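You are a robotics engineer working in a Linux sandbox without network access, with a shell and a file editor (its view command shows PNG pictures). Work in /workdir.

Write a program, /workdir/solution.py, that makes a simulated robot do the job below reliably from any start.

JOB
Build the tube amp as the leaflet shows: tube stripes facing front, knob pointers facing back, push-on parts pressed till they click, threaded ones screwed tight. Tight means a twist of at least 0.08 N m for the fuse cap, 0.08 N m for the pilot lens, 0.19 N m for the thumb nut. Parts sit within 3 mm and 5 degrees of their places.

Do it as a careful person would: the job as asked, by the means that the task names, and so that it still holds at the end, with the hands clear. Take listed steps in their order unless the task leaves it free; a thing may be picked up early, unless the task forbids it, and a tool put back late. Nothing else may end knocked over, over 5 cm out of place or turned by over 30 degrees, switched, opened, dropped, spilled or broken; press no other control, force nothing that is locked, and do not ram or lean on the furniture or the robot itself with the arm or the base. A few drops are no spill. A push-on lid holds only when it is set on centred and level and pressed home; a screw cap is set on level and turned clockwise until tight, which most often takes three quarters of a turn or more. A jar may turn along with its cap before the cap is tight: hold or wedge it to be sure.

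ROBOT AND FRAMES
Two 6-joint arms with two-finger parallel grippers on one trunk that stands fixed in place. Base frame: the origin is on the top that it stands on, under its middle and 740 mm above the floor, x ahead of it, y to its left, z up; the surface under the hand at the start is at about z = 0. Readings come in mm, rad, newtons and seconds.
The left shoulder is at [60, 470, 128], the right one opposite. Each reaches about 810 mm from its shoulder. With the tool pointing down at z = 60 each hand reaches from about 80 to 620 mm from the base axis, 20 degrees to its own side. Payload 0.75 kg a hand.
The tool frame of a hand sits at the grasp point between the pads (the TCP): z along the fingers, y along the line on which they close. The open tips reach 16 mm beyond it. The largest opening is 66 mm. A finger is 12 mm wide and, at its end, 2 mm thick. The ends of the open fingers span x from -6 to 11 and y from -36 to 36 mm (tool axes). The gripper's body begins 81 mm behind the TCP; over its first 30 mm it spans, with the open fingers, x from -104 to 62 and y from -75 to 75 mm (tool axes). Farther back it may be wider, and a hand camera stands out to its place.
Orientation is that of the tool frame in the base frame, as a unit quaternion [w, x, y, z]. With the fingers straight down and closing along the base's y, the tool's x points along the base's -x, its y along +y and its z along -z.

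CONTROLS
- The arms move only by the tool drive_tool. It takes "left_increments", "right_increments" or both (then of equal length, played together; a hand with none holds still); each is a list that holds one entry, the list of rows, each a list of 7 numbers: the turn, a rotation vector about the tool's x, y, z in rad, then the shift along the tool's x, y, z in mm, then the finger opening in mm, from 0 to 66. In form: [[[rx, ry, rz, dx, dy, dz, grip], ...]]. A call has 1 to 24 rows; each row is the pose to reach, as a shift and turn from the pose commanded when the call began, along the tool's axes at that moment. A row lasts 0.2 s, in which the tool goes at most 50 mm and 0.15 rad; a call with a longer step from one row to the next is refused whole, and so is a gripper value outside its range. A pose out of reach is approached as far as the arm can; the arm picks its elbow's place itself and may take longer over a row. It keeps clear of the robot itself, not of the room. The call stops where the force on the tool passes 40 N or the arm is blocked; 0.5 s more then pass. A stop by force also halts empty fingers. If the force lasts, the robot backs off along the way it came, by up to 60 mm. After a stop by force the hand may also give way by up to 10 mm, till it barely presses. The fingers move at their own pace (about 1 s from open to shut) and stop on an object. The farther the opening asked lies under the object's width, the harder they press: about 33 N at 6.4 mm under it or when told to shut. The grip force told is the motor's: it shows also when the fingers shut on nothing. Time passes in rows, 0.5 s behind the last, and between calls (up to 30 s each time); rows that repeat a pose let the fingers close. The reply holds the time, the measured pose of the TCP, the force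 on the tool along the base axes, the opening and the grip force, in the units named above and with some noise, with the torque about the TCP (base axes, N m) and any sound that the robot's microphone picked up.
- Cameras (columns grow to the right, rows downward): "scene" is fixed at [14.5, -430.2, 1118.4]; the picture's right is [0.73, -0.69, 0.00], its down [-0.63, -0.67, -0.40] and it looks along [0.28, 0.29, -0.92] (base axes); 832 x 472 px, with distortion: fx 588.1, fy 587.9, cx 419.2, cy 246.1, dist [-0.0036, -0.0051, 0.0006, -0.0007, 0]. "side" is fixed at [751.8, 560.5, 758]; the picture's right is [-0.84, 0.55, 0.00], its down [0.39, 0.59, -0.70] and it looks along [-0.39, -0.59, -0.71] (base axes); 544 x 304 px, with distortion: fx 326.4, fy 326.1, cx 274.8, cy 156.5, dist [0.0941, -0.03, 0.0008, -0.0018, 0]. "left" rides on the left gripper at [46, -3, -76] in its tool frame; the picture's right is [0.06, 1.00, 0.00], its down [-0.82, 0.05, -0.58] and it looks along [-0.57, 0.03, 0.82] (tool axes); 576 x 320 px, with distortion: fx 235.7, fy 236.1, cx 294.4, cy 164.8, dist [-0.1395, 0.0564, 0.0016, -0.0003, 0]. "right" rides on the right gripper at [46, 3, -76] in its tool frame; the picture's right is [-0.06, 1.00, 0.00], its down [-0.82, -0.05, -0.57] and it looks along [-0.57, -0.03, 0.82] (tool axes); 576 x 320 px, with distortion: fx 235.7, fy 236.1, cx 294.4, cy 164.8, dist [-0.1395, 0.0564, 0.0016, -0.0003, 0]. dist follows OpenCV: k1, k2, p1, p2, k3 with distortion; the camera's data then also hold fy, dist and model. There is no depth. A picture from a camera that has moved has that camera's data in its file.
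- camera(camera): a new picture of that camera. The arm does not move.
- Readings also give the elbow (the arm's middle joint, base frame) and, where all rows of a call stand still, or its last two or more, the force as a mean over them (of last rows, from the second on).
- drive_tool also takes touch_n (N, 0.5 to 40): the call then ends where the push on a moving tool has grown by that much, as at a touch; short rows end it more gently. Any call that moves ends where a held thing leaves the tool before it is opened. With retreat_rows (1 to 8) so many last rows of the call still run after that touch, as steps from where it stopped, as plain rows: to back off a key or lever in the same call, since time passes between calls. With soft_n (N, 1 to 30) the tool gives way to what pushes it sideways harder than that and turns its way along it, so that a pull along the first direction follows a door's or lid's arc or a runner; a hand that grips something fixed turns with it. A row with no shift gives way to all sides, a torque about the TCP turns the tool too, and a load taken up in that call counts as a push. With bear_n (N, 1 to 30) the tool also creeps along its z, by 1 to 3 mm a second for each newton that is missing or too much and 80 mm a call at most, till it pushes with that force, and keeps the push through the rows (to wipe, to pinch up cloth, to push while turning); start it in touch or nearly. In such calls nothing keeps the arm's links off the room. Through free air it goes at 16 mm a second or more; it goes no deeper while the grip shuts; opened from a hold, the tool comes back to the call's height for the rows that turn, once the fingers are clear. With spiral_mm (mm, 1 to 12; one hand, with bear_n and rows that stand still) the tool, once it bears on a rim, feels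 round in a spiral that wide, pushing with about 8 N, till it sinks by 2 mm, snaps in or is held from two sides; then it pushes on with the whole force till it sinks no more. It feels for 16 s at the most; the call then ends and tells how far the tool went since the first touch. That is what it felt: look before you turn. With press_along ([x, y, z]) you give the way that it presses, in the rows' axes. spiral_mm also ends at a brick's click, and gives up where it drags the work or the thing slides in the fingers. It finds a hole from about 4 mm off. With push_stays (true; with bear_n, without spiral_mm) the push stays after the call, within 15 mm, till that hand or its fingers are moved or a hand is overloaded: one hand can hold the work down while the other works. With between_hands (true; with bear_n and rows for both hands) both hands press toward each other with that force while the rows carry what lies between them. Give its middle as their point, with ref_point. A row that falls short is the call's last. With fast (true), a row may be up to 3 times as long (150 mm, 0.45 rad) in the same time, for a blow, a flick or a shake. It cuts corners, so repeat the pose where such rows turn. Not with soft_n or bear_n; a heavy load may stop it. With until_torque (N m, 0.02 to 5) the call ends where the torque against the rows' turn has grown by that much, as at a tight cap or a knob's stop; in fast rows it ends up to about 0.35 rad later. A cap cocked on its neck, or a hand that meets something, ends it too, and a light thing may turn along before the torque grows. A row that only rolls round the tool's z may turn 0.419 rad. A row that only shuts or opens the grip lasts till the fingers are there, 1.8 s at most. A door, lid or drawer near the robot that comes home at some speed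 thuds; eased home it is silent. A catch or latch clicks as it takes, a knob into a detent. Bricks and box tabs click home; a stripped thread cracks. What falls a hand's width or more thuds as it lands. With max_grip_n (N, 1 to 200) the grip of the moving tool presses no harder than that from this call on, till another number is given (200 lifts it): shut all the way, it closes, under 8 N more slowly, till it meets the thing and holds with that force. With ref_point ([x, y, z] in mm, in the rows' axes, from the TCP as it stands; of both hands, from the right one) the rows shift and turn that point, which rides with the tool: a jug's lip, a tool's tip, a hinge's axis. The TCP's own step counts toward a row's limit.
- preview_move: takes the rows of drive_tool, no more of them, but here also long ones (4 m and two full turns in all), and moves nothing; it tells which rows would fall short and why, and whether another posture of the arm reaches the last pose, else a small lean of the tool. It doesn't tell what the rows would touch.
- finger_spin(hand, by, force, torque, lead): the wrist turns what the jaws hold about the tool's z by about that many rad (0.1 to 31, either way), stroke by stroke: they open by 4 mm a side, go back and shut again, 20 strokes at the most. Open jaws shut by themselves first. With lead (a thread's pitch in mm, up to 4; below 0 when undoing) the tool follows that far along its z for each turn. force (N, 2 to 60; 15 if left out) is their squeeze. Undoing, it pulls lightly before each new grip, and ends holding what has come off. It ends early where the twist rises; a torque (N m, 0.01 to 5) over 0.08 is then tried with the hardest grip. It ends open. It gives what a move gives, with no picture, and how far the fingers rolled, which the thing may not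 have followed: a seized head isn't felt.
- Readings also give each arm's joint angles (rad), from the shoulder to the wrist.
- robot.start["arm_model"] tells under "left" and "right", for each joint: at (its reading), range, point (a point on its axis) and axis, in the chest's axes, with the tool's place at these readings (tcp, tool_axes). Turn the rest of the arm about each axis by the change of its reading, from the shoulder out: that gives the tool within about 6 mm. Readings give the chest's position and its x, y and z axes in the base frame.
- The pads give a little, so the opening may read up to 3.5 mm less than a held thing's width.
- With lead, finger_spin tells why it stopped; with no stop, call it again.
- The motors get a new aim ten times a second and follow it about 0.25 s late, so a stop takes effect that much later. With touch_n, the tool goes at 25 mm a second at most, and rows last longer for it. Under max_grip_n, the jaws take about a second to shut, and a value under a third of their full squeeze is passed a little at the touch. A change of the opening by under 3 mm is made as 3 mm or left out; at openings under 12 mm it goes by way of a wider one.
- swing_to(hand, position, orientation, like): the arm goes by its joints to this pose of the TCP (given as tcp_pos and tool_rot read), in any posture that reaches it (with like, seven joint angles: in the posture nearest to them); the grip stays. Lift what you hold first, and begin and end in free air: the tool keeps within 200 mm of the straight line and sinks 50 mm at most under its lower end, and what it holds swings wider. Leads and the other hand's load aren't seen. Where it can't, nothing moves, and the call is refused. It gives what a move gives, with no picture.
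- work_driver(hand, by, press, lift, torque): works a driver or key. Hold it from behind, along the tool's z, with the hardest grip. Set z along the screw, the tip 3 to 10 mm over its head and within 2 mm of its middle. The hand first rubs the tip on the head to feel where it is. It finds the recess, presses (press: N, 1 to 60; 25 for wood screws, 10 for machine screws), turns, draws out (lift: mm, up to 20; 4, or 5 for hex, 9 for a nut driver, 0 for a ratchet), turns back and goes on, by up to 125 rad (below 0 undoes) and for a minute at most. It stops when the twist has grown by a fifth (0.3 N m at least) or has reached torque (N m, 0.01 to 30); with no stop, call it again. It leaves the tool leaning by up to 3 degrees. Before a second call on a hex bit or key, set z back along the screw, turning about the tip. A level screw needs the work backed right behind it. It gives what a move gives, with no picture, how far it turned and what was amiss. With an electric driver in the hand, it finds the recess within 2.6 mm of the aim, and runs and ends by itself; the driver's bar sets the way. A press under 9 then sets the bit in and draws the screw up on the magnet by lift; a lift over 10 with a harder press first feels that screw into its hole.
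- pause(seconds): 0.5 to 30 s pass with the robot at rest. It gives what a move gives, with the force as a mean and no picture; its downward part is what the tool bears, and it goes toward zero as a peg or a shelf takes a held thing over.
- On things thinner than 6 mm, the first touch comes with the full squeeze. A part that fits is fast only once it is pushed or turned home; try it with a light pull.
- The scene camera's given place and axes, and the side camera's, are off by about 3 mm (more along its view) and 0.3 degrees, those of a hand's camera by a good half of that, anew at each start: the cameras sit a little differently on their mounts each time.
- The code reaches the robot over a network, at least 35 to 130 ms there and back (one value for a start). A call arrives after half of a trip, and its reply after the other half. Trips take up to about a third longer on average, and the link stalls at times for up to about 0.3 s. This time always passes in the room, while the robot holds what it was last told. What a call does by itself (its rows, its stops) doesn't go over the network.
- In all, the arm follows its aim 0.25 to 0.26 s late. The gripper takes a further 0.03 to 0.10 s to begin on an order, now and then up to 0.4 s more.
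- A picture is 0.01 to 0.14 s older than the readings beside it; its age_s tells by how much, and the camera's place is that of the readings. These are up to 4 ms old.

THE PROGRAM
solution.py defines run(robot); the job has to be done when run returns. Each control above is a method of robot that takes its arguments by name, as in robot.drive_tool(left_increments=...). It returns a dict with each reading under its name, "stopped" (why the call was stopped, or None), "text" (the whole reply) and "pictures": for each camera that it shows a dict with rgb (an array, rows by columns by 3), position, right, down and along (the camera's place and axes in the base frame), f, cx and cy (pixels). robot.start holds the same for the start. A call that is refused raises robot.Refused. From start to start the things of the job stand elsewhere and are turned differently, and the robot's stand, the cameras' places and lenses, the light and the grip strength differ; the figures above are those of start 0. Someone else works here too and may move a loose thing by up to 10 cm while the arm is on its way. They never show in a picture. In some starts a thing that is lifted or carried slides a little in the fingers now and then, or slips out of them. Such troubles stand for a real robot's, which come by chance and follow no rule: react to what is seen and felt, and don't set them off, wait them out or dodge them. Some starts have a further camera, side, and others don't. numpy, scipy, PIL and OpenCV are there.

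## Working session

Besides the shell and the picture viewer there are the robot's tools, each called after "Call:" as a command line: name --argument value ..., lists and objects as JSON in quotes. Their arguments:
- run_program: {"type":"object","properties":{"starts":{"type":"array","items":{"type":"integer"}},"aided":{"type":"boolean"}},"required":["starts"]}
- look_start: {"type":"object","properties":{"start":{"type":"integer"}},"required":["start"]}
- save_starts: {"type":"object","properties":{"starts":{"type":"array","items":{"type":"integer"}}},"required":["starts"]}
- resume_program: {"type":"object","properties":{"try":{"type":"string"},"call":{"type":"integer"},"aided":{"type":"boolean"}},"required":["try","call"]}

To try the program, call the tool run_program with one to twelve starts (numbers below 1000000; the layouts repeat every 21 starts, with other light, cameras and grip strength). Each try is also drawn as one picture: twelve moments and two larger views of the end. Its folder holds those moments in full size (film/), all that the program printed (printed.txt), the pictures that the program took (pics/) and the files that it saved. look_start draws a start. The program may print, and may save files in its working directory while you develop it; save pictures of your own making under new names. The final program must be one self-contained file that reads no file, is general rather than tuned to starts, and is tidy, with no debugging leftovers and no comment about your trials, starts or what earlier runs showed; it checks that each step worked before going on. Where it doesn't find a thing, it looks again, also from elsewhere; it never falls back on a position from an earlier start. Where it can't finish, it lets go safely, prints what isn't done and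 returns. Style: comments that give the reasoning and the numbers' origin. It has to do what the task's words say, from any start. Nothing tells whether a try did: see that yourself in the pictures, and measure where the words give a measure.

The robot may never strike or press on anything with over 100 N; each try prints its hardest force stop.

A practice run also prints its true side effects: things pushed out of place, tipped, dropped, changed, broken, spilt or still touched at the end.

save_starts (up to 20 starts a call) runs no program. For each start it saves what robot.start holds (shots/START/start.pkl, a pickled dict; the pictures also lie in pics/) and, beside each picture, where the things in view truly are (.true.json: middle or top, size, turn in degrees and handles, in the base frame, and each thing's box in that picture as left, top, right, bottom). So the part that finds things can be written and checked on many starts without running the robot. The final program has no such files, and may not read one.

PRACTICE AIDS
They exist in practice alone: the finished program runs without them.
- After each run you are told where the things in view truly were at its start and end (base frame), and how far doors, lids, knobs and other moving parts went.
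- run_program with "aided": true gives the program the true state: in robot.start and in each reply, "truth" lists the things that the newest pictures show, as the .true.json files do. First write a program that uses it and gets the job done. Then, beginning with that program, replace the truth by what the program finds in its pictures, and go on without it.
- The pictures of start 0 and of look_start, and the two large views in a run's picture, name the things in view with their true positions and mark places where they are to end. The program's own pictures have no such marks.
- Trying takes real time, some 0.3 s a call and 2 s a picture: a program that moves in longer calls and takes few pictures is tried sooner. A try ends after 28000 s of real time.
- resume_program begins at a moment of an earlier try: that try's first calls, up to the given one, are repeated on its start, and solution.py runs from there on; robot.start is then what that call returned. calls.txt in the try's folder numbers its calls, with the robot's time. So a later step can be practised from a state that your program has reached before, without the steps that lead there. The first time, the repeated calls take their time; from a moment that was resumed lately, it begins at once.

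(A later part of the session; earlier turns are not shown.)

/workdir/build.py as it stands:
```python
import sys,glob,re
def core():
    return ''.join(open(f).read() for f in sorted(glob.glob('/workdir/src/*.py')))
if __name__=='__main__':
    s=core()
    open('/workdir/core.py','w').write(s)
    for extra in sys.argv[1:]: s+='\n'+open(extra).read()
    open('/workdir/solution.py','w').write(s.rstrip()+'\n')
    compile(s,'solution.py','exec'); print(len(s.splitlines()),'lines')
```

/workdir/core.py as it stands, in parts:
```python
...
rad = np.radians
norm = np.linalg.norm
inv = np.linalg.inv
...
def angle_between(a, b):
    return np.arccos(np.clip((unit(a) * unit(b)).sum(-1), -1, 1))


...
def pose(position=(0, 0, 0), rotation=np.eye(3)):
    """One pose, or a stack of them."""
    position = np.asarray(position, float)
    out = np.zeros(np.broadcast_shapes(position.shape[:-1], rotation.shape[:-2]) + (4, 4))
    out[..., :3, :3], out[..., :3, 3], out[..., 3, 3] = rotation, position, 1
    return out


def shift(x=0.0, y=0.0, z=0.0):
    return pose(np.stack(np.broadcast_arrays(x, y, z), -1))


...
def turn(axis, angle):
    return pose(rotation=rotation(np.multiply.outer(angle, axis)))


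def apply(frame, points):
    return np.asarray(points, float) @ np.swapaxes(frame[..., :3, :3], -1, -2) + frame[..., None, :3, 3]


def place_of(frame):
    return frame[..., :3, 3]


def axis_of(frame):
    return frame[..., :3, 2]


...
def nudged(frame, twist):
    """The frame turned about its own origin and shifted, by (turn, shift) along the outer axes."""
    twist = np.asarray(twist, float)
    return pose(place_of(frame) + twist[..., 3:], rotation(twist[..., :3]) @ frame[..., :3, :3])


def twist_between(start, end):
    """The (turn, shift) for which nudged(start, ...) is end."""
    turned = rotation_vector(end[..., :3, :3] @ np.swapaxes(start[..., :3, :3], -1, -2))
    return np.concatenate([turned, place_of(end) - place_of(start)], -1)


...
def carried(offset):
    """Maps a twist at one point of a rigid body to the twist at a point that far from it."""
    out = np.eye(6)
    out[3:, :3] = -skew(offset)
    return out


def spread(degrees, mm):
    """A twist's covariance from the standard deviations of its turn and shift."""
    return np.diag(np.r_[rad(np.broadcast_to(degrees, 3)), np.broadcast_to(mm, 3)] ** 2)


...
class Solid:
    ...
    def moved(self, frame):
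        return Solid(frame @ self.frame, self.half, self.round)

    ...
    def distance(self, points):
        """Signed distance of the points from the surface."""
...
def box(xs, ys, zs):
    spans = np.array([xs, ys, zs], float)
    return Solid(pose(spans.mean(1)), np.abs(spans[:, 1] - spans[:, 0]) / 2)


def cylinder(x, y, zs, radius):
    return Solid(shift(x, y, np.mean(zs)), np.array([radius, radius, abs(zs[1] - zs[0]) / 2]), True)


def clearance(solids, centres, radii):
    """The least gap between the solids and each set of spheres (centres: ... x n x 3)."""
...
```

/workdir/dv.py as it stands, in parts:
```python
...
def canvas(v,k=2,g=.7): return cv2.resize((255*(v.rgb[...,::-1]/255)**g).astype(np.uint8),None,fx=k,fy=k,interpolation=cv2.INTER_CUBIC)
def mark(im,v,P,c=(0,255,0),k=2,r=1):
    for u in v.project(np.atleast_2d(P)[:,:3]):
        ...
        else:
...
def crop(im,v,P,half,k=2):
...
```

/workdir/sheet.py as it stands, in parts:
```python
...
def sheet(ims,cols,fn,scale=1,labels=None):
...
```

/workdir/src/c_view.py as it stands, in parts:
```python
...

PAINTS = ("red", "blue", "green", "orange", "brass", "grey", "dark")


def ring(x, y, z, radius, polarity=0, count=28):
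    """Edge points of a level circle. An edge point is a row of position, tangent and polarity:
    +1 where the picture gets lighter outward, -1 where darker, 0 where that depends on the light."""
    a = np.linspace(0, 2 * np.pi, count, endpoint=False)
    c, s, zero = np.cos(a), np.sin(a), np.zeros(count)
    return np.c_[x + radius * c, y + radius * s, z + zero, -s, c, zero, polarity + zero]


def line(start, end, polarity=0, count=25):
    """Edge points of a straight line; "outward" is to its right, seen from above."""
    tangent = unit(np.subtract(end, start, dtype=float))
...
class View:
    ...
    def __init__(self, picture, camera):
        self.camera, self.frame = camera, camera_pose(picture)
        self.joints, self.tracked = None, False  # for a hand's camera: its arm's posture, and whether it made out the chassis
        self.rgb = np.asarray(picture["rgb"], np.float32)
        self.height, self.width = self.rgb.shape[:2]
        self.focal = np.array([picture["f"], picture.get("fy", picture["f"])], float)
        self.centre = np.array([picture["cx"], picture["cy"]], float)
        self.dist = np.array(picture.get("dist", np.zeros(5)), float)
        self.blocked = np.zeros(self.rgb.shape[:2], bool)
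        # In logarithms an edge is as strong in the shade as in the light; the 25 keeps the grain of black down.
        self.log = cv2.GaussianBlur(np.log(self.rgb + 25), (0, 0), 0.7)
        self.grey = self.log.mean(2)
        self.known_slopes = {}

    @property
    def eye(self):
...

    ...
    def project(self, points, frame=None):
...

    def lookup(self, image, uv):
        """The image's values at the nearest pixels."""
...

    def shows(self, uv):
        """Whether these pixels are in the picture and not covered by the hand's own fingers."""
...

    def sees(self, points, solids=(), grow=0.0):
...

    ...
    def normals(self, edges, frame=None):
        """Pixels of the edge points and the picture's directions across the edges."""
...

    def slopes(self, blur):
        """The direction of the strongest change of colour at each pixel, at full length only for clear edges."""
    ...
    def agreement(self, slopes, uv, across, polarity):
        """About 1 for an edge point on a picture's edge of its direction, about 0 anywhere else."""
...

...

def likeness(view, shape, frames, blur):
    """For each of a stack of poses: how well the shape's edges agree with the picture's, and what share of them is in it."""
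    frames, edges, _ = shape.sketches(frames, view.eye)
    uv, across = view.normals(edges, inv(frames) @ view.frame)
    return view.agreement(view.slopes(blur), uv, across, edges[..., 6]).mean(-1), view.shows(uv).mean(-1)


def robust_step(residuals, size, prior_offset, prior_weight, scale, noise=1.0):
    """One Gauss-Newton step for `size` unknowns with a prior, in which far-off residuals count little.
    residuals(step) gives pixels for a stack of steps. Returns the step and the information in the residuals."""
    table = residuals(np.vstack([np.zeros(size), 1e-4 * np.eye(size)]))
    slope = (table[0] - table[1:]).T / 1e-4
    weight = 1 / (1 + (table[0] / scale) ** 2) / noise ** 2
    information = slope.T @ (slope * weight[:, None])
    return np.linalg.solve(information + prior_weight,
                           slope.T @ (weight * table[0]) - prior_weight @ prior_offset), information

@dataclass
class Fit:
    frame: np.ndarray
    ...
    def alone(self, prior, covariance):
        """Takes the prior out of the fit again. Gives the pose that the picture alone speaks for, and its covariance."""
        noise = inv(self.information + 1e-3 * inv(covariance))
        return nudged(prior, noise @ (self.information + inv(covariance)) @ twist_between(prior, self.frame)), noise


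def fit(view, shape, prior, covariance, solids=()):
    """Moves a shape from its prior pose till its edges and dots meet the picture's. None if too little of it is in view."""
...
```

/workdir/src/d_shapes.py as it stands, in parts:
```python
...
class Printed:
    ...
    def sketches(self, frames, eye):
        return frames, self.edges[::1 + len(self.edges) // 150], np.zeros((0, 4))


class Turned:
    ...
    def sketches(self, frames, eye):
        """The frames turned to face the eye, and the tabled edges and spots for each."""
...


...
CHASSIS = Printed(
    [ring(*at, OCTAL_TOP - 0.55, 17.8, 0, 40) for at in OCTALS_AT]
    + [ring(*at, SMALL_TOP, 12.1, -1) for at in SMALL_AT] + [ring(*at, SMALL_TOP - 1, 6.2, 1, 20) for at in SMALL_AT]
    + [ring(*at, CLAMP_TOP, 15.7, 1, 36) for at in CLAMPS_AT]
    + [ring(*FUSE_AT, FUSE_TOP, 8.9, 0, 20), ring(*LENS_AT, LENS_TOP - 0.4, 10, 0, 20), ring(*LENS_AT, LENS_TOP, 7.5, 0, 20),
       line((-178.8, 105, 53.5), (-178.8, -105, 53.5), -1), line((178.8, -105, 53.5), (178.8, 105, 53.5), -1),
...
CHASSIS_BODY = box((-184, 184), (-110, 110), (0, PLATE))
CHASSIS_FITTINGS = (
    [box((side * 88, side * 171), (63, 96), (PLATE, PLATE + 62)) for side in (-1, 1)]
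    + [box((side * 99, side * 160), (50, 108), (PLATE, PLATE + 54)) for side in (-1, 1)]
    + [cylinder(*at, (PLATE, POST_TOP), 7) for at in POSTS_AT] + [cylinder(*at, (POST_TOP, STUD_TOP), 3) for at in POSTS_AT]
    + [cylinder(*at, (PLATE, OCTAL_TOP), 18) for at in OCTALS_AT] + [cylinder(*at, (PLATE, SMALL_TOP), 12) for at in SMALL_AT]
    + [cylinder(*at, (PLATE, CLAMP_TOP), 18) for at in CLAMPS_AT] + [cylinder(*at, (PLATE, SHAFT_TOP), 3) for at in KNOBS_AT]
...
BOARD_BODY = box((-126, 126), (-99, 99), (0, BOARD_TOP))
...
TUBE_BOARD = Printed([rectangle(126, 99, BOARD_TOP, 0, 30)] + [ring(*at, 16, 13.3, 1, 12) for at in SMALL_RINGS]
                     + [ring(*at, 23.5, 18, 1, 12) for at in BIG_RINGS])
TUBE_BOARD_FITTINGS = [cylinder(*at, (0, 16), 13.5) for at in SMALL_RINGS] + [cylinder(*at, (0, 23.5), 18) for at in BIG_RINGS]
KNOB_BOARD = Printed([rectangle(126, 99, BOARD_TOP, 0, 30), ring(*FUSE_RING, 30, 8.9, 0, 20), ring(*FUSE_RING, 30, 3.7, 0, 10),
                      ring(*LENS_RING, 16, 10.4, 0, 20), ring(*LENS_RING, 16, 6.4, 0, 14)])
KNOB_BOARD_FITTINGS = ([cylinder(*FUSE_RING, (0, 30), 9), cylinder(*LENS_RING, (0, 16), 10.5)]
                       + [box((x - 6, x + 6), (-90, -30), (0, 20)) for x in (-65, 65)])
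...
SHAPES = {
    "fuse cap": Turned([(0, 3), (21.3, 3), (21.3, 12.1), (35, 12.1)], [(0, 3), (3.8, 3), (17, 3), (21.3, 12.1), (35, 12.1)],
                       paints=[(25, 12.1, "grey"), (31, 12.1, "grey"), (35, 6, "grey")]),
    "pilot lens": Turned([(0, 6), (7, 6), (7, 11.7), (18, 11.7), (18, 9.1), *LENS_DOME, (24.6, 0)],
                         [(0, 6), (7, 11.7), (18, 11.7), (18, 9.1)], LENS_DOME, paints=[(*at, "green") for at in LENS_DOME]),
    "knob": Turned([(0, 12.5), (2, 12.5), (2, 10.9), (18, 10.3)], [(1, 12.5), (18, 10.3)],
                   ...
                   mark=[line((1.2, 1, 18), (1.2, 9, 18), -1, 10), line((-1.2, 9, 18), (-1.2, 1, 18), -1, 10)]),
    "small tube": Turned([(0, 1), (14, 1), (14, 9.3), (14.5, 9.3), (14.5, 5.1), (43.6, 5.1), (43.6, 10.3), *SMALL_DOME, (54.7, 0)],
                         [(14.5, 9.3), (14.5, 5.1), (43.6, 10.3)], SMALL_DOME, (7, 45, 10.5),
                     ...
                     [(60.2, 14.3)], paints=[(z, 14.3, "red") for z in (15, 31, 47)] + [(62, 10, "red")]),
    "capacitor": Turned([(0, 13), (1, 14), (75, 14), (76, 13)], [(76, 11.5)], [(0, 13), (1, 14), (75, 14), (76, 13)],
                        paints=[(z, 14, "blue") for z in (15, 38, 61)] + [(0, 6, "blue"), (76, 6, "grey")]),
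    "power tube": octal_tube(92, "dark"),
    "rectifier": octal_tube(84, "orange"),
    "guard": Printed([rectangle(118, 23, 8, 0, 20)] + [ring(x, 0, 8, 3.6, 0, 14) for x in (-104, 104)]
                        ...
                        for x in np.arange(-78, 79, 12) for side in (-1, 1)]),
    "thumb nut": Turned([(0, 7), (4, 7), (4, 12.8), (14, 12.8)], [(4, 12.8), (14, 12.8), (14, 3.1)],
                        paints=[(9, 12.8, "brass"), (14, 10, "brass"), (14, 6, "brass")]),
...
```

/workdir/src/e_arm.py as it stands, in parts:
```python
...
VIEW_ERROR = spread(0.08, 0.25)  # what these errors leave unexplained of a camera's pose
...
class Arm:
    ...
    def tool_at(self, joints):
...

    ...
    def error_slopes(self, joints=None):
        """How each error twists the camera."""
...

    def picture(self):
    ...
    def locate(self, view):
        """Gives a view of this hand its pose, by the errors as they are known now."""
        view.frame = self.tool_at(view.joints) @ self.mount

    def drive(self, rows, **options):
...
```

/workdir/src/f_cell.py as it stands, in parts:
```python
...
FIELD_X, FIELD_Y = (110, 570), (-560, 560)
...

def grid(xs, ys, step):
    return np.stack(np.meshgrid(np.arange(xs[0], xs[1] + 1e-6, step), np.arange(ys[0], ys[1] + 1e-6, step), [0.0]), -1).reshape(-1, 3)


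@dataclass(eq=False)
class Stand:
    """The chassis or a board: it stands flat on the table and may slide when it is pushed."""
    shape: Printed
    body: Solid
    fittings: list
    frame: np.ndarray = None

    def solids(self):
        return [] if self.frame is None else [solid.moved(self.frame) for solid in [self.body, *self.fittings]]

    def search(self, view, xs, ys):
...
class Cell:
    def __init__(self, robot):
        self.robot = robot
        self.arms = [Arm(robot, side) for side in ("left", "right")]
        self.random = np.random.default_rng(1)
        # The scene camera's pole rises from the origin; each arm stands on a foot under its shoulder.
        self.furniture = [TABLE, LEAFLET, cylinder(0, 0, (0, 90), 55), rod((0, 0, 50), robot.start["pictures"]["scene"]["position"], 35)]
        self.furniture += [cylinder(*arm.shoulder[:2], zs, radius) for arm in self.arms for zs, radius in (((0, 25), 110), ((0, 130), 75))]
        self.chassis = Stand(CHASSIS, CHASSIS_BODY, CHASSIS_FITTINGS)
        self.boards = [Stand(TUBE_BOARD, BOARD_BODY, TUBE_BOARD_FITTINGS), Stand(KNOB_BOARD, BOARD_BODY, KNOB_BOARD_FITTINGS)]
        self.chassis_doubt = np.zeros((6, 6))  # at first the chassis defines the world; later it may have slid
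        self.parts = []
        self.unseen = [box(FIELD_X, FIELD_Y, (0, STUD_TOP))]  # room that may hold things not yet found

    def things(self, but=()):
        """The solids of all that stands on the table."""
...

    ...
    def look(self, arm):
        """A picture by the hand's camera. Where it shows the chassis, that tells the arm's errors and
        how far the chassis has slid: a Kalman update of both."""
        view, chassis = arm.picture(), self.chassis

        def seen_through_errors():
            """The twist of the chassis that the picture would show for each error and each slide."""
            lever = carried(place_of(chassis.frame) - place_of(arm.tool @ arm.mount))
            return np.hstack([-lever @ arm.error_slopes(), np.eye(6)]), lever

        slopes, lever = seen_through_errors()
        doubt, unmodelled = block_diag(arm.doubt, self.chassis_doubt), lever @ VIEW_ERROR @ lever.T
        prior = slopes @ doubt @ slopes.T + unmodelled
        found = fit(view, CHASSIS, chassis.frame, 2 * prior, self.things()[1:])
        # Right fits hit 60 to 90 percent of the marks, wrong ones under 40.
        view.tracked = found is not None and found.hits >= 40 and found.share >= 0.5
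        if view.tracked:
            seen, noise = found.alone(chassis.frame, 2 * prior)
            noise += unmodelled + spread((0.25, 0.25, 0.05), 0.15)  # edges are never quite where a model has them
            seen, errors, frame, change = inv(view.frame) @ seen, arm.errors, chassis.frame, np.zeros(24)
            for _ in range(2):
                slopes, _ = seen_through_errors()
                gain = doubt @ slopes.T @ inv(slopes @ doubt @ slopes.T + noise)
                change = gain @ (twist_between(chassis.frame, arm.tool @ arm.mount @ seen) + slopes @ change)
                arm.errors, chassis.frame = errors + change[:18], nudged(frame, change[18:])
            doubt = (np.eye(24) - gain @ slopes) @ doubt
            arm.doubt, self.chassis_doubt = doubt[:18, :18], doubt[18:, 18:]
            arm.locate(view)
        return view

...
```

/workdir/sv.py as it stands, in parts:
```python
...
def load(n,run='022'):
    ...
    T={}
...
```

View /workdir/v/a.png

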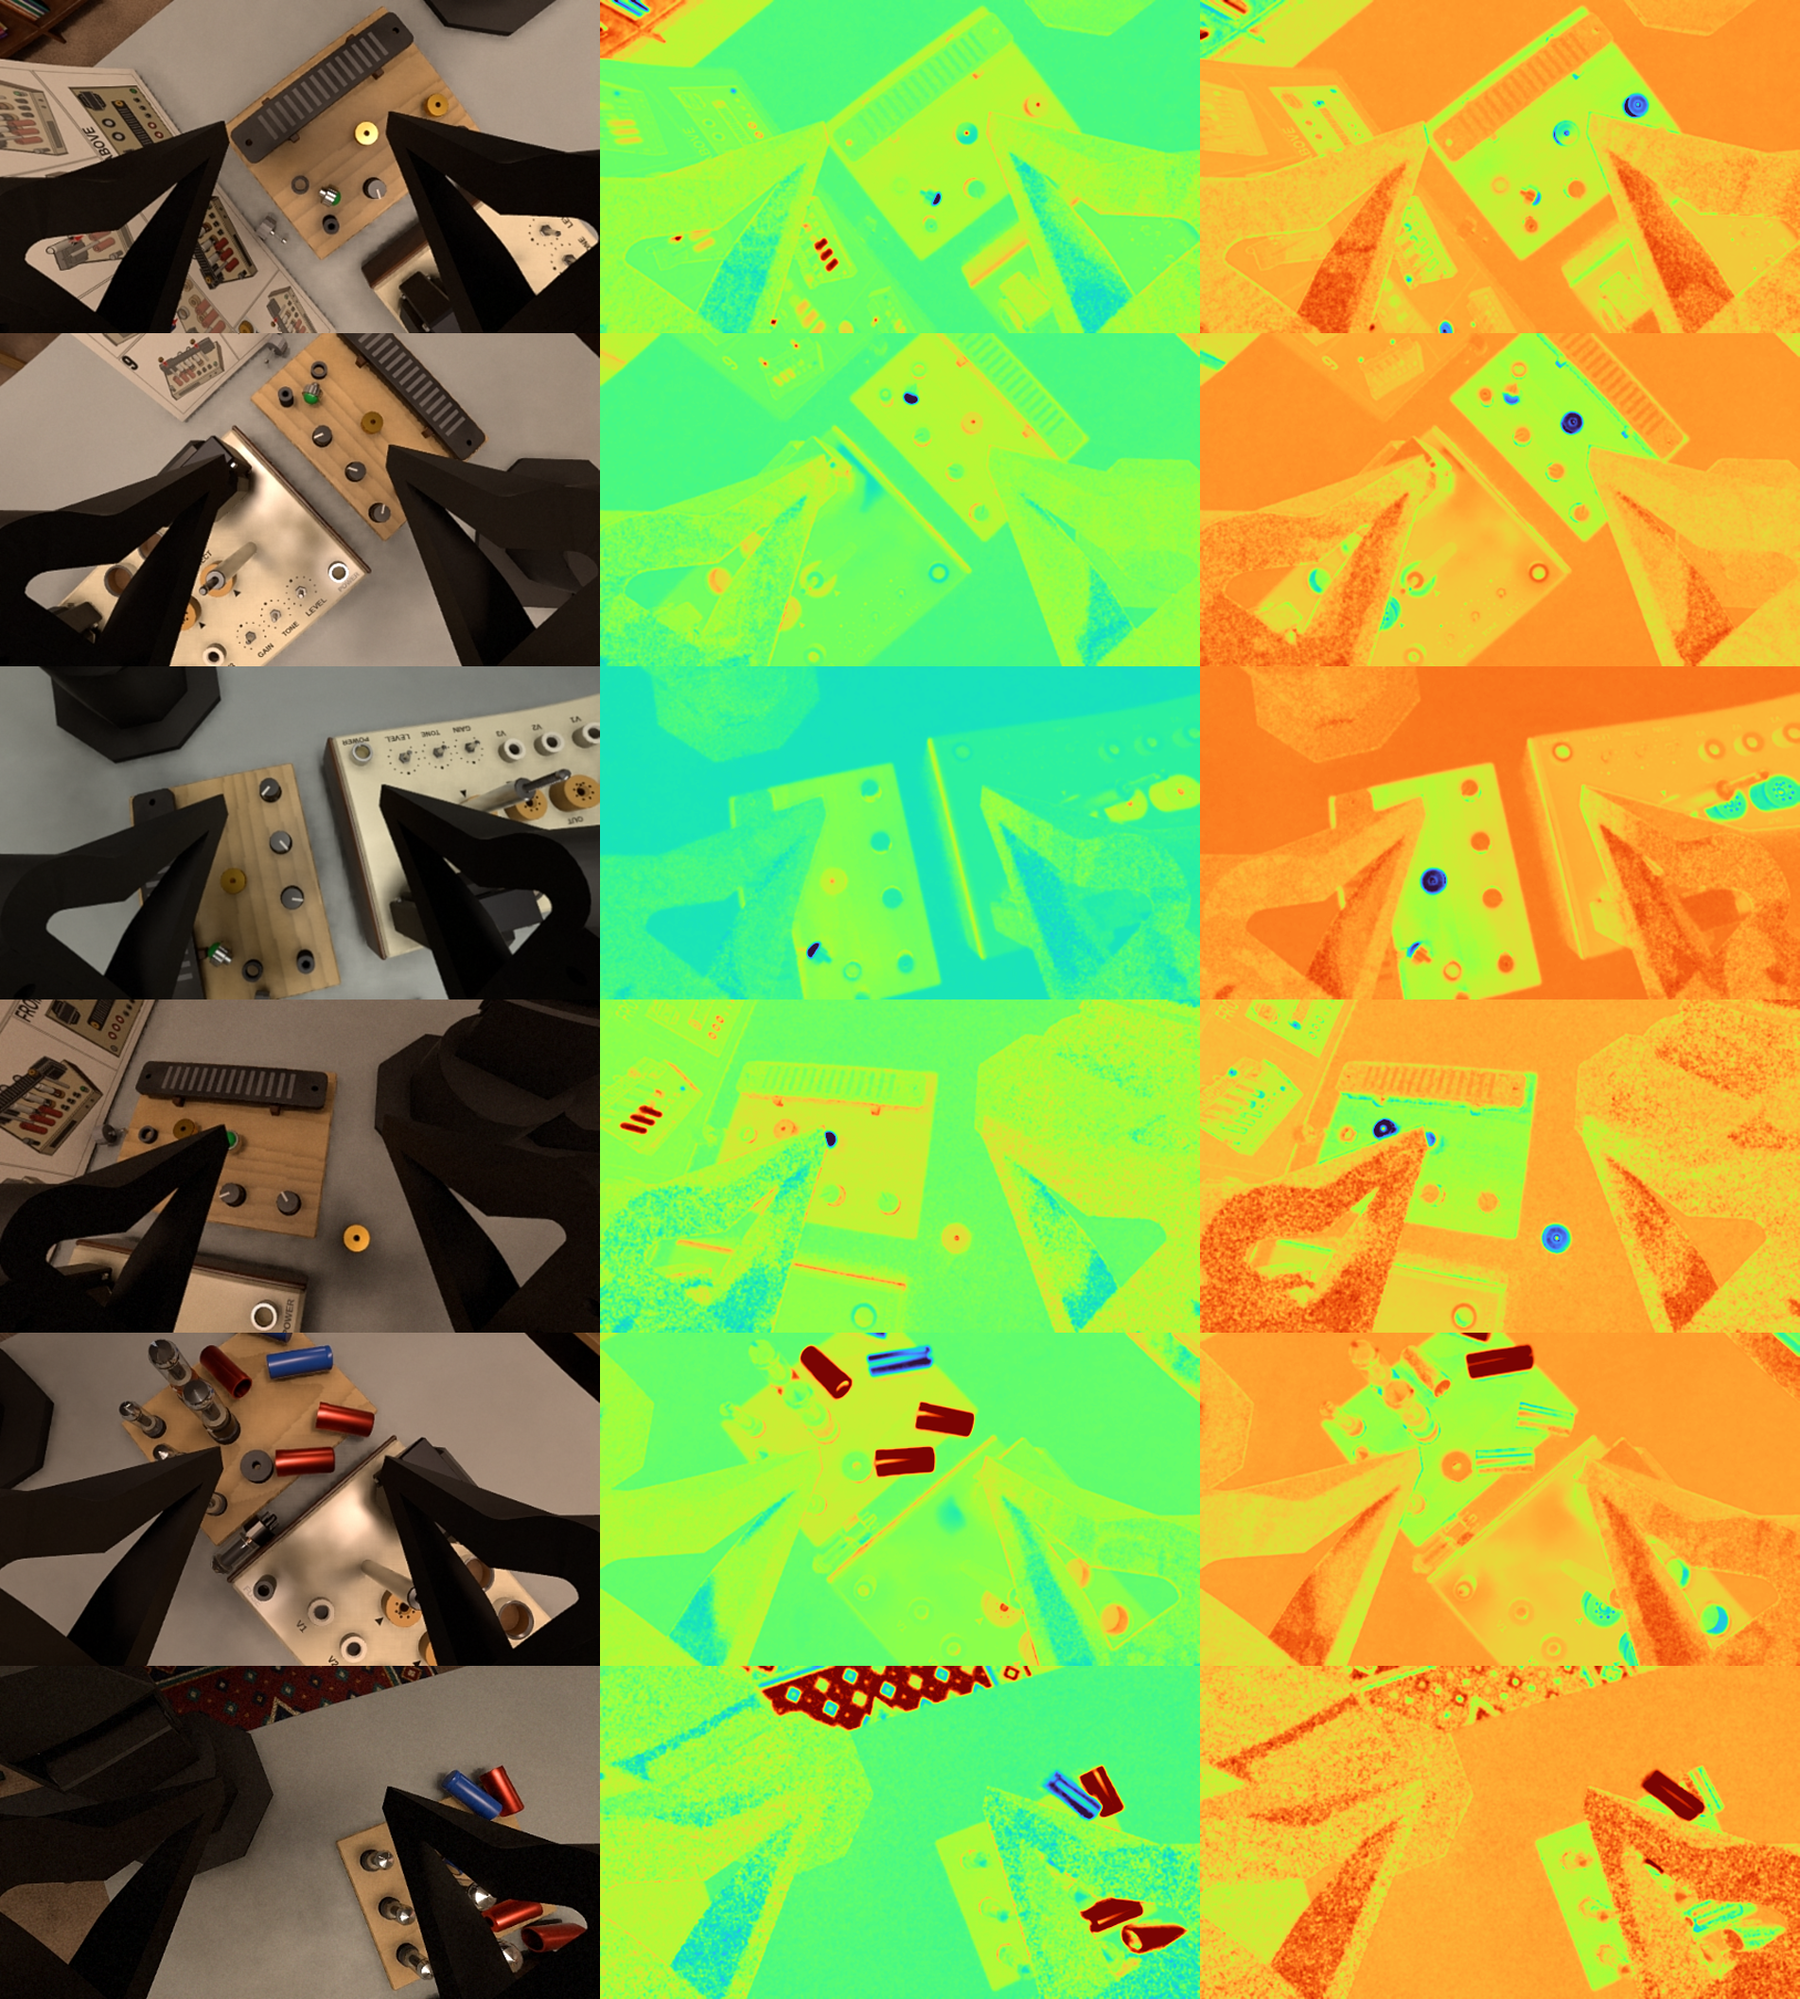

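```bash
cd /workdir
python3 - <<'E'
import re
s=open('src/c_view.py').read()
s=s.replace('''PAINTS = ("red", "blue", "green", "orange", "brass", "grey", "dark")

''','''PAINTS = ("red", "blue", "green", "orange", "brass", "grey", "dark")


def paint_maps(rgb):
    """Which of the paints each pixel may be. Ratios of colours don't change with the light: the grey table has
    about 0.1 for log red/green and -0.13 for log blue/green in every camera, the boards' wood 0.33 and -0.43."""
    red, green, blue = np.moveaxis(cv2.GaussianBlur(np.log(rgb + 12), (0, 0), 0.8), -1, 0)
    warm, cold = red - green, blue - green
    grey = (np.abs(warm - 0.12) < 0.2) & (np.abs(cold + 0.1) < 0.2)
    return np.stack([warm > 0.7, cold > 0.2, (warm < -0.15) & (cold < -0.2), (warm > 0.48) & (cold < -0.3),
                     (np.abs(warm - 0.27) < 0.37) & (cold < -0.6), grey, grey & (green < np.log(75))], -1)

''')
s=s.replace('''        self.grey = self.log.mean(2)
        self.known_slopes = {}
''','''        self.grey, self.paints = self.log.mean(2), paint_maps(self.rgb)
        self.doubt = spread(0.3, 3)  # of the camera's pose
        self.known_slopes = {}
''')
a=s.index('def likeness');b=s.index('def robust_step')
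s=s[:a]+'''def likeness(view, shape, frames, blur):
    """For each of a stack of poses: how well the shape's edges and paints agree with the picture, from 0
    to about 1, and what share of it is in the picture."""
    frames, edges, spots = shape.sketches(frames, view.eye)
    cameras = inv(frames) @ view.frame
    uv, across = view.normals(edges, cameras)
    shown = view.shows(uv)
    score = (view.agreement(view.slopes(blur), uv, across, edges[..., 6]) * shown).sum(-1) / (shown.sum(-1) + 1)
    if spots is not None:
        uv, paint = view.project(spots[..., :3], cameras), spots[..., 3].astype(int)
        counted = view.shows(uv) & (paint >= 0)
        right = np.take_along_axis(view.lookup(view.paints, uv), paint[..., None], -1)[..., 0]
        score = 0.7 * score + 0.3 * (right & counted).sum(-1) / np.maximum(counted.sum(-1), 1)
    return score, shown.mean(-1)


'''+s[b:]
s=s.replace('''                           slope.T @ (weight * table[0]) - prior_weight @ prior_offset), information

@dataclass''','''                           slope.T @ (weight * table[0]) - prior_weight @ prior_offset), information


@dataclass''')
s=s.replace('''        """Takes the prior out of the fit again. Gives the pose that the picture alone speaks for, and its covariance."""
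        noise = inv(self.information + 1e-3 * inv(covariance))
        return nudged(prior, noise @ (self.information + inv(covariance)) @ twist_between(prior, self.frame)), noise
''','''        """Takes the prior out of the fit again. Gives the twist that the picture alone speaks for, and its covariance."""
        noise = inv(self.information + 1e-3 * inv(covariance))
        return noise @ (self.information + inv(covariance)) @ twist_between(prior, self.frame), noise
''')
open('src/c_view.py','w').write(s)
s=open('src/d_shapes.py').read()
s=s.replace("return frames, self.edges[::1 + len(self.edges) // 150], np.zeros((0, 4))","return frames, self.edges[::1 + len(self.edges) // 150], None")
open('src/d_shapes.py','w').write(s)
s=open('src/e_arm.py').read()
s=s.replace('''        view.frame = self.tool_at(view.joints) @ self.mount
''','''        slopes = self.error_slopes(view.joints)
        view.frame, view.doubt = self.tool_at(view.joints) @ self.mount, slopes @ self.doubt @ slopes.T + VIEW_ERROR
''')
open('src/e_arm.py','w').write(s)
s=open('src/f_cell.py').read()
s=s.replace("seen, errors, frame, change = inv(view.frame) @ seen,","seen, errors, frame, change = inv(view.frame) @ nudged(chassis.frame, seen),")
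open('src/f_cell.py','w').write(s)
E
cat > src/e_things.py <<'E'


# ------------------------------------------------------------------------------------------------
# Things: finding them in pictures and keeping track of them
# ------------------------------------------------------------------------------------------------

MODEL_ERROR = spread(0.3, 0.15)  # edges are never quite where a model has them


def grid(xs, ys, step):
    return np.stack(np.meshgrid(np.arange(xs[0], xs[1] + 1e-6, step), np.arange(ys[0], ys[1] + 1e-6, step), [0.0]), -1).reshape(-1, 3)


class Thing:
    """Something rigid, with its pose and the covariance of that pose's twist."""

    def __init__(self, shape, body, frame=None, doubt=None):
        self.shape, self.body, self.frame, self.doubt = shape, body, frame, doubt

    def solids(self):
        return [] if self.frame is None else [solid.moved(self.frame) for solid in self.body]

    def refine(self, view, solids, view_doubt=None):
        """A Kalman update from one picture. Gives the share of the thing's marks that were hit, or None if it isn't in view."""
        lever = carried(place_of(self.frame) - view.eye)
        outer = lever @ (view.doubt if view_doubt is None else view_doubt) @ lever.T
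        prior = 2 * (self.doubt + outer + MODEL_ERROR)
        found = fit(view, self.shape, self.frame, prior, solids)
        if found is not None and found.share >= 0.5:
            twist, noise = found.alone(self.frame, prior)
            gain = self.doubt @ inv(self.doubt + noise + outer + MODEL_ERROR)
            self.frame, self.doubt = nudged(self.frame, gain @ twist), (np.eye(6) - gain) @ self.doubt
        return found and found.share


@dataclass
class Kind:
    name: str
    count: int
    core: float  # height of a point deep in the part ...
    paint: str  # ... that shows this paint from every side
    body: list
    rests: tuple  # the ways it can lie: the angle of its axis from the vertical, and the core's height

    @property
    def shape(self):
        return SHAPES[self.name]


def turned_body(*sections):
    return [cylinder(0, 0, (low, high), radius) for low, high, radius in sections]


KINDS = {kind.name: kind for kind in (
    Kind("shield", 3, 31, "red", turned_body((0, 62, 15)), ((0, 31), (90, 15), (180, 31))),
    Kind("capacitor", 2, 38, "blue", turned_body((0, 76, 14)), ((0, 38), (90, 14), (180, 38))),
    Kind("pilot lens", 1, 21, "green", turned_body((0, 7, 6), (7, 18, 12), (18, 25, 9)), ((0, 21.5), (90, 12))),
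    Kind("thumb nut", 2, 9, "brass", turned_body((0, 4, 7), (4, 14, 13)), ((0, 9), (90, 13), (180, 5))),
    Kind("guard", 1, 8, "grey", [box((-118, 118), (-23, 23), (0, 8))], ((0, 8), (0, 20))),
    Kind("rectifier", 1, 56, "dark", turned_body((0, 14, 10), (14, 34, 16), (34, 85, 14.5)), ((0, 58), (91, 15))),
    Kind("power tube", 2, 60, "dark", turned_body((0, 14, 10), (14, 34, 16), (34, 93, 14.5)), ((0, 62), (91, 15))),
    Kind("small tube", 3, 29, "dark", turned_body((0, 7, 6), (7, 55, 10.5)), ((0, 31.5), (90, 10.5))),
    Kind("knob", 3, 11, "grey", turned_body((0, 2, 12.5), (2, 18, 11)), ((0, 11), (95, 11), (180, 7))),
    Kind("fuse cap", 1, 28, "grey", turned_body((0, 21, 3), (21, 35, 12)), ((0, 28.7), (90, 12), (180, 7))),
)}


def evidence(views, shape, frames, weights, blur):
    """The likeness over all views. A view counts by its weight; what few views show counts less."""
    total, count = np.zeros(len(frames)), np.full(len(frames), 0.5)
    for view, weight in zip(views, weights):
        some = weight > 0
        if some.any():
            score, share = likeness(view, shape, frames[some], blur)
            total[some] += weight[some] * share * score
            count[some] += weight[some] * share
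    return total / count


def view_weights(views, points, solids):
    """How much each view tells about each point: nothing if it is hidden, and less from farther than 300 mm."""
    return np.array([view.sees(points, solids) * np.minimum(300 / norm(points - view.eye, axis=1), 1) ** 2 for view in views])


def seek(kind, views, places, solids, random):
    """Seeks parts of a kind that rest at any of these places. Gives scores and poses, the best first."""
    size = max(np.max(np.abs(place_of(solid.frame) - kind.core * Z) + solid.half) for solid in kind.body)
    hiders = [solid for solid in solids if solid.half.min() > 12]
    to_origin, starts = shift(z=-kind.core), []
    for pitch, height in kind.rests:
        cores = places + height * Z
        cores = cores[clearance(solids, cores[:, None], 0) > 4]
        # Only the places are tried in earnest where all views show the right paint among edges.
        weights, promise = view_weights(views, cores, hiders), 0
        for view, weight in zip(views, weights):
            busy = cv2.GaussianBlur(norm(view.slopes(1.0), axis=-1), (0, 0), 5)
            painted = cv2.GaussianBlur(view.paints[..., PAINTS.index(kind.paint)].astype(np.float32), (0, 0), 2)
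            promise = promise + weight * view.lookup(painted * np.minimum(busy, 0.35), view.project(cores))
        best = np.argsort(-promise / (weights.sum(0) + 0.5))[:400]
        turns = 1 if pitch in (0, 180) and isinstance(kind.shape, Turned) else int(size + 5)
        frames = (pose(cores[best, None]) @ turn(Z, np.arange(turns) * 2 * np.pi / turns) @ turn(Y, rad(pitch))).reshape(-1, 4, 4)
        weights = np.repeat(weights[:, best], turns, 1)
        scores, left = evidence(views, kind.shape, frames @ to_origin, weights, 2.0), np.ones(len(frames), bool)
        for _ in range(6 + 4 * kind.count):
            if left.any():
                i = np.flatnonzero(left)[scores[left].argmax()]
                starts.append((frames[i], weights[:, i]))
                left &= (norm(place_of(frames) - place_of(frames[i]), axis=1) > 12) | (axis_of(frames) @ axis_of(frames[i]) < 0)

    # Each start climbs by random steps that get smaller.
    frames, weights = (np.array(column) for column in zip(*starts))
    for step, blur in ((2.0, 2.0), (1.5, 1.3), (1.0, 1.3), (0.7, 1.0), (0.4, 1.0)):
        twists = random.normal(0, step * np.array([0.4 / size, 0.4 / size, 1 / size, 1, 1, 0.7]), (len(frames), 50, 6))
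        twists[:, 0] = 0
        tried = nudged(frames[:, None], twists)
        scores = evidence(views, kind.shape, tried.reshape(-1, 4, 4) @ to_origin, np.repeat(weights.T, 50, 1), blur).reshape(-1, 50)
        frames, scores = tried[np.arange(len(frames)), scores.argmax(1)], scores.max(1)
    return [(scores[i], frames[i] @ to_origin) for i in np.argsort(-scores)]
E
python3 - <<'E'
s=open('/workdir/src/f_cell.py').read()
a=s.index('def grid(');b=s.index('@dataclass(eq=False)\nclass Stand')
s=s[:a]+s[b:]
s=s.replace('''@dataclass(eq=False)
class Stand:
    """The chassis or a board: it stands flat on the table and may slide when it is pushed."""
    shape: Printed
    body: Solid
    fittings: list
    frame: np.ndarray = None

    def solids(self):
        return [] if self.frame is None else [solid.moved(self.frame) for solid in [self.body, *self.fittings]]
''','''class Stand(Thing):
    """The chassis or a board: it stands flat on the table and may slide when it is pushed."""
''')
s=s.replace("Stand(CHASSIS, CHASSIS_BODY, CHASSIS_FITTINGS)","Stand(CHASSIS, [CHASSIS_BODY, *CHASSIS_FITTINGS])")
s=s.replace("[Stand(TUBE_BOARD, BOARD_BODY, TUBE_BOARD_FITTINGS), Stand(KNOB_BOARD, BOARD_BODY, KNOB_BOARD_FITTINGS)]","[Stand(TUBE_BOARD, [BOARD_BODY, *TUBE_BOARD_FITTINGS]), Stand(KNOB_BOARD, [BOARD_BODY, *KNOB_BOARD_FITTINGS])]")
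open('/workdir/src/f_cell.py','w').write(s)
E
python3 build.py
cat > t27.py <<'E'
from sv import *
import sys
NAMES={'tube shield':'shield','filter capacitor':'capacitor','power tube':'power tube','rectifier tube':'rectifier','small tube':'small tube','amp knob':'knob','tube guard':'guard'}
def run(n,show=True):
    c,views,T,d=load(n);views=views[1:]
    for v in views: c.arms[v.camera=='right'].locate(v)
    t0=time.time()
    for b in c.boards:
        b.doubt=spread((.1,.1,2),(6,6,.5));f0=b.frame;r=[]
        for v in views:
            if norm(v.eye-place_of(b.frame))<420: r.append(b.refine(v,c.things([b])))
        print('board',np.round([x for x in r if x],2),twist_between(f0,b.frame)*[57,57,57,1,1,1])
    tc=[t for t in T if t['name']=='amp chassis'][0];gauge=c.chassis.frame@inv(shift(*tc['centre'][:2])@turn(Z,rad(tc['yaw']))@shift(0,1))
    places=grid(FIELD_X,FIELD_Y,4)
    for s in [c.chassis,*c.boards]:
        b=s.solids()[0];places[b.distance(places+Z)<0,2]=2*b.half[2]
    places=places[places[:,2]<20]
    print('t',time.time()-t0)
    found=[]
    for k in KINDS.values():
        t0=time.time();sol=c.furniture[1:3]+c.furniture[4:]+c.things()
        res=seek(k,views,places,sol,c.random);out=[];got=0
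        for sc,f in res:
            core=apply(f,[[0,0,k.core]])
            if clearance([s for p in c.parts for s in p.solids()],core[None],0)[0]<4: continue
            if got<k.count:
                p=Thing(k.shape,k.body,f,spread(3,2));p.kind=k;c.parts.append(p)
                mid=apply(inv(gauge)@f,[[0,0,k.shape.height/2 if k.name!='guard' else 4]])[0]
                ts=[t for t in T if NAMES.get(t['name'])==k.name]
                e=min([norm(mid-t['centre']) for t in ts],default=-1)
                out.append(f"{sc:.2f}(e{e:.1f},{np.degrees(angle_between(axis_of(f),Z)):.0f})")
            else: out.append(f"| next {sc:.2f} at {core[0].round()}");break
            got+=1
        print(f'  {k.name:11s} {time.time()-t0:.1f}s',*out)
    pickle.dump([(p.kind.name,p.frame) for p in c.parts],open(f'v/parts{n}.pkl','wb'))
    return c,views
if __name__=='__main__':
    for n in sys.argv[1:]: print('start',n);run(int(n))
E
python3 t27.py 2
```

```text
1129 lines
start 2
board [0.49 0.5  0.39 0.48 0.37 0.67 0.57 0.78 0.62 0.63 0.63 0.59 0.84 0.48 0.62 0.61] [ 0.09 -0.05 -0.25  6.47 -1.13 -0.82]
board [0.96 0.94 0.95 0.88 0.85 0.86 0.84 0.81 0.92 0.81 0.73] [ 0.1  -0.03 -0.79 -0.57 -2.86 -0.51]
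t 1.6822991371154785
  shield      7.3s 0.63(e1.0,90) 0.61(e1.6,88) 0.59(e0.8,93) | next 0.30 at [381. 549.  28.]
  capacitor   6.9s 0.66(e3.3,92) 0.65(e1.6,89) | next 0.28 at [441. 308.  44.]
  pilot lens  3.2s 0.54(e-1.0,85) | next 0.32 at [ 428. -373.   22.]
  thumb nut   4.6s 0.63(e-1.0,4) 0.62(e-1.0,175) | next 0.37 at [ 364. -319.   12.]
  guard       23.3s 0.11(e585.1,1) | next 0.11 at [316. 138.  20.]
  rectifier   4.9s 0.48(e2.6,1) | next 0.28 at [348. 128.  18.]
  power tube  5.3s 0.38(e1.6,93) 0.34(e263.6,2) | next 0.32 at [ 149. -445.   63.]
  small tube  4.2s 0.36(e656.7,85) 0.35(e637.0,6) 0.35(e618.5,7) | next 0.34 at [ 156. -455.   27.]
  knob        5.2s 0.44(e1.9,10) 0.36(e125.1,172) 0.31(e141.4,94) | next 0.26 at [297. 129.  11.]
  fuse cap    6.0s 0.38(e-1.0,1) | next 0.38 at [205.  99.   7.]
```

```bash
cd /workdir && cat > t28.py <<'E'
from t27 import *
n=int(sys.argv[1]);name=sys.argv[2]
c,views,T,d=load(n);views=views[1:]
for v in views: c.arms[v.camera=='right'].locate(v)
tc=[t for t in T if t['name']=='amp chassis'][0];gauge=c.chassis.frame@inv(shift(*tc['centre'][:2])@turn(Z,rad(tc['yaw']))@shift(0,1))
k=KINDS[name];sol=c.furniture[1:3]+c.furniture[4:]+c.things();ims=[];lab=[]
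for t in [t for t in T if NAMES.get(t['name'])==name and t['tilt']<20][:2]:
    f=gauge@pose(t['centre'])@turn(Z,rad(t['yaw']))@shift(z=-t['size'][2]/2);core=apply(f,[[0,0,k.core]])
    w=view_weights(views,core,[s for s in sol if s.half.min()>12]);print(t['centre'],evidence(views,k.shape,f[None],w,1.3))
    for i in np.argsort(-w[:,0])[:8]:
        v=views[i];fr,e,sp=k.shape.sketches(f[None],v.eye);e=e.reshape(-1,7)
        im=canvas(v,4,.8);mark(im,v,apply(fr[0],e[:,:3]),k=4,r=1)
        if sp is not None: mark(im,v,apply(fr[0],sp[0][sp[0,:,3]>=0,:3]),(255,0,255),k=4,r=1)
        ims.append(crop(im,v,core,int(sys.argv[3]),4));lab.append(f"{i} w{w[i,0]:.1f} {likeness(v,k.shape,f[None],1.3)[0][0]:.2f}")
sheet(ims,8,'v/a.png',220/ims[0].shape[0],lab)
E
python3 t28.py 2 "small tube" 35; cp v/a.png v/b.png;python3 t28.py 2 "knob" 25; cp v/a.png v/c.png; python3 t28.py 2 "power tube" 55; python3 -c "
import cv2,numpy as np
cv2.imwrite('v/a.png',np.vstack([cv2.imread(f'v/{x}.png') for x in 'bca']))"
```

```text
[244.0, 307.0, 38.0] [0.34]
[244.0, 245.0, 38.0] [0.29]
[247.0, -314.0, 17.0] [0.37]
[305.0, -327.0, 17.0] [0.38]
[308.0, 245.0, 56.0] [0.27]
```

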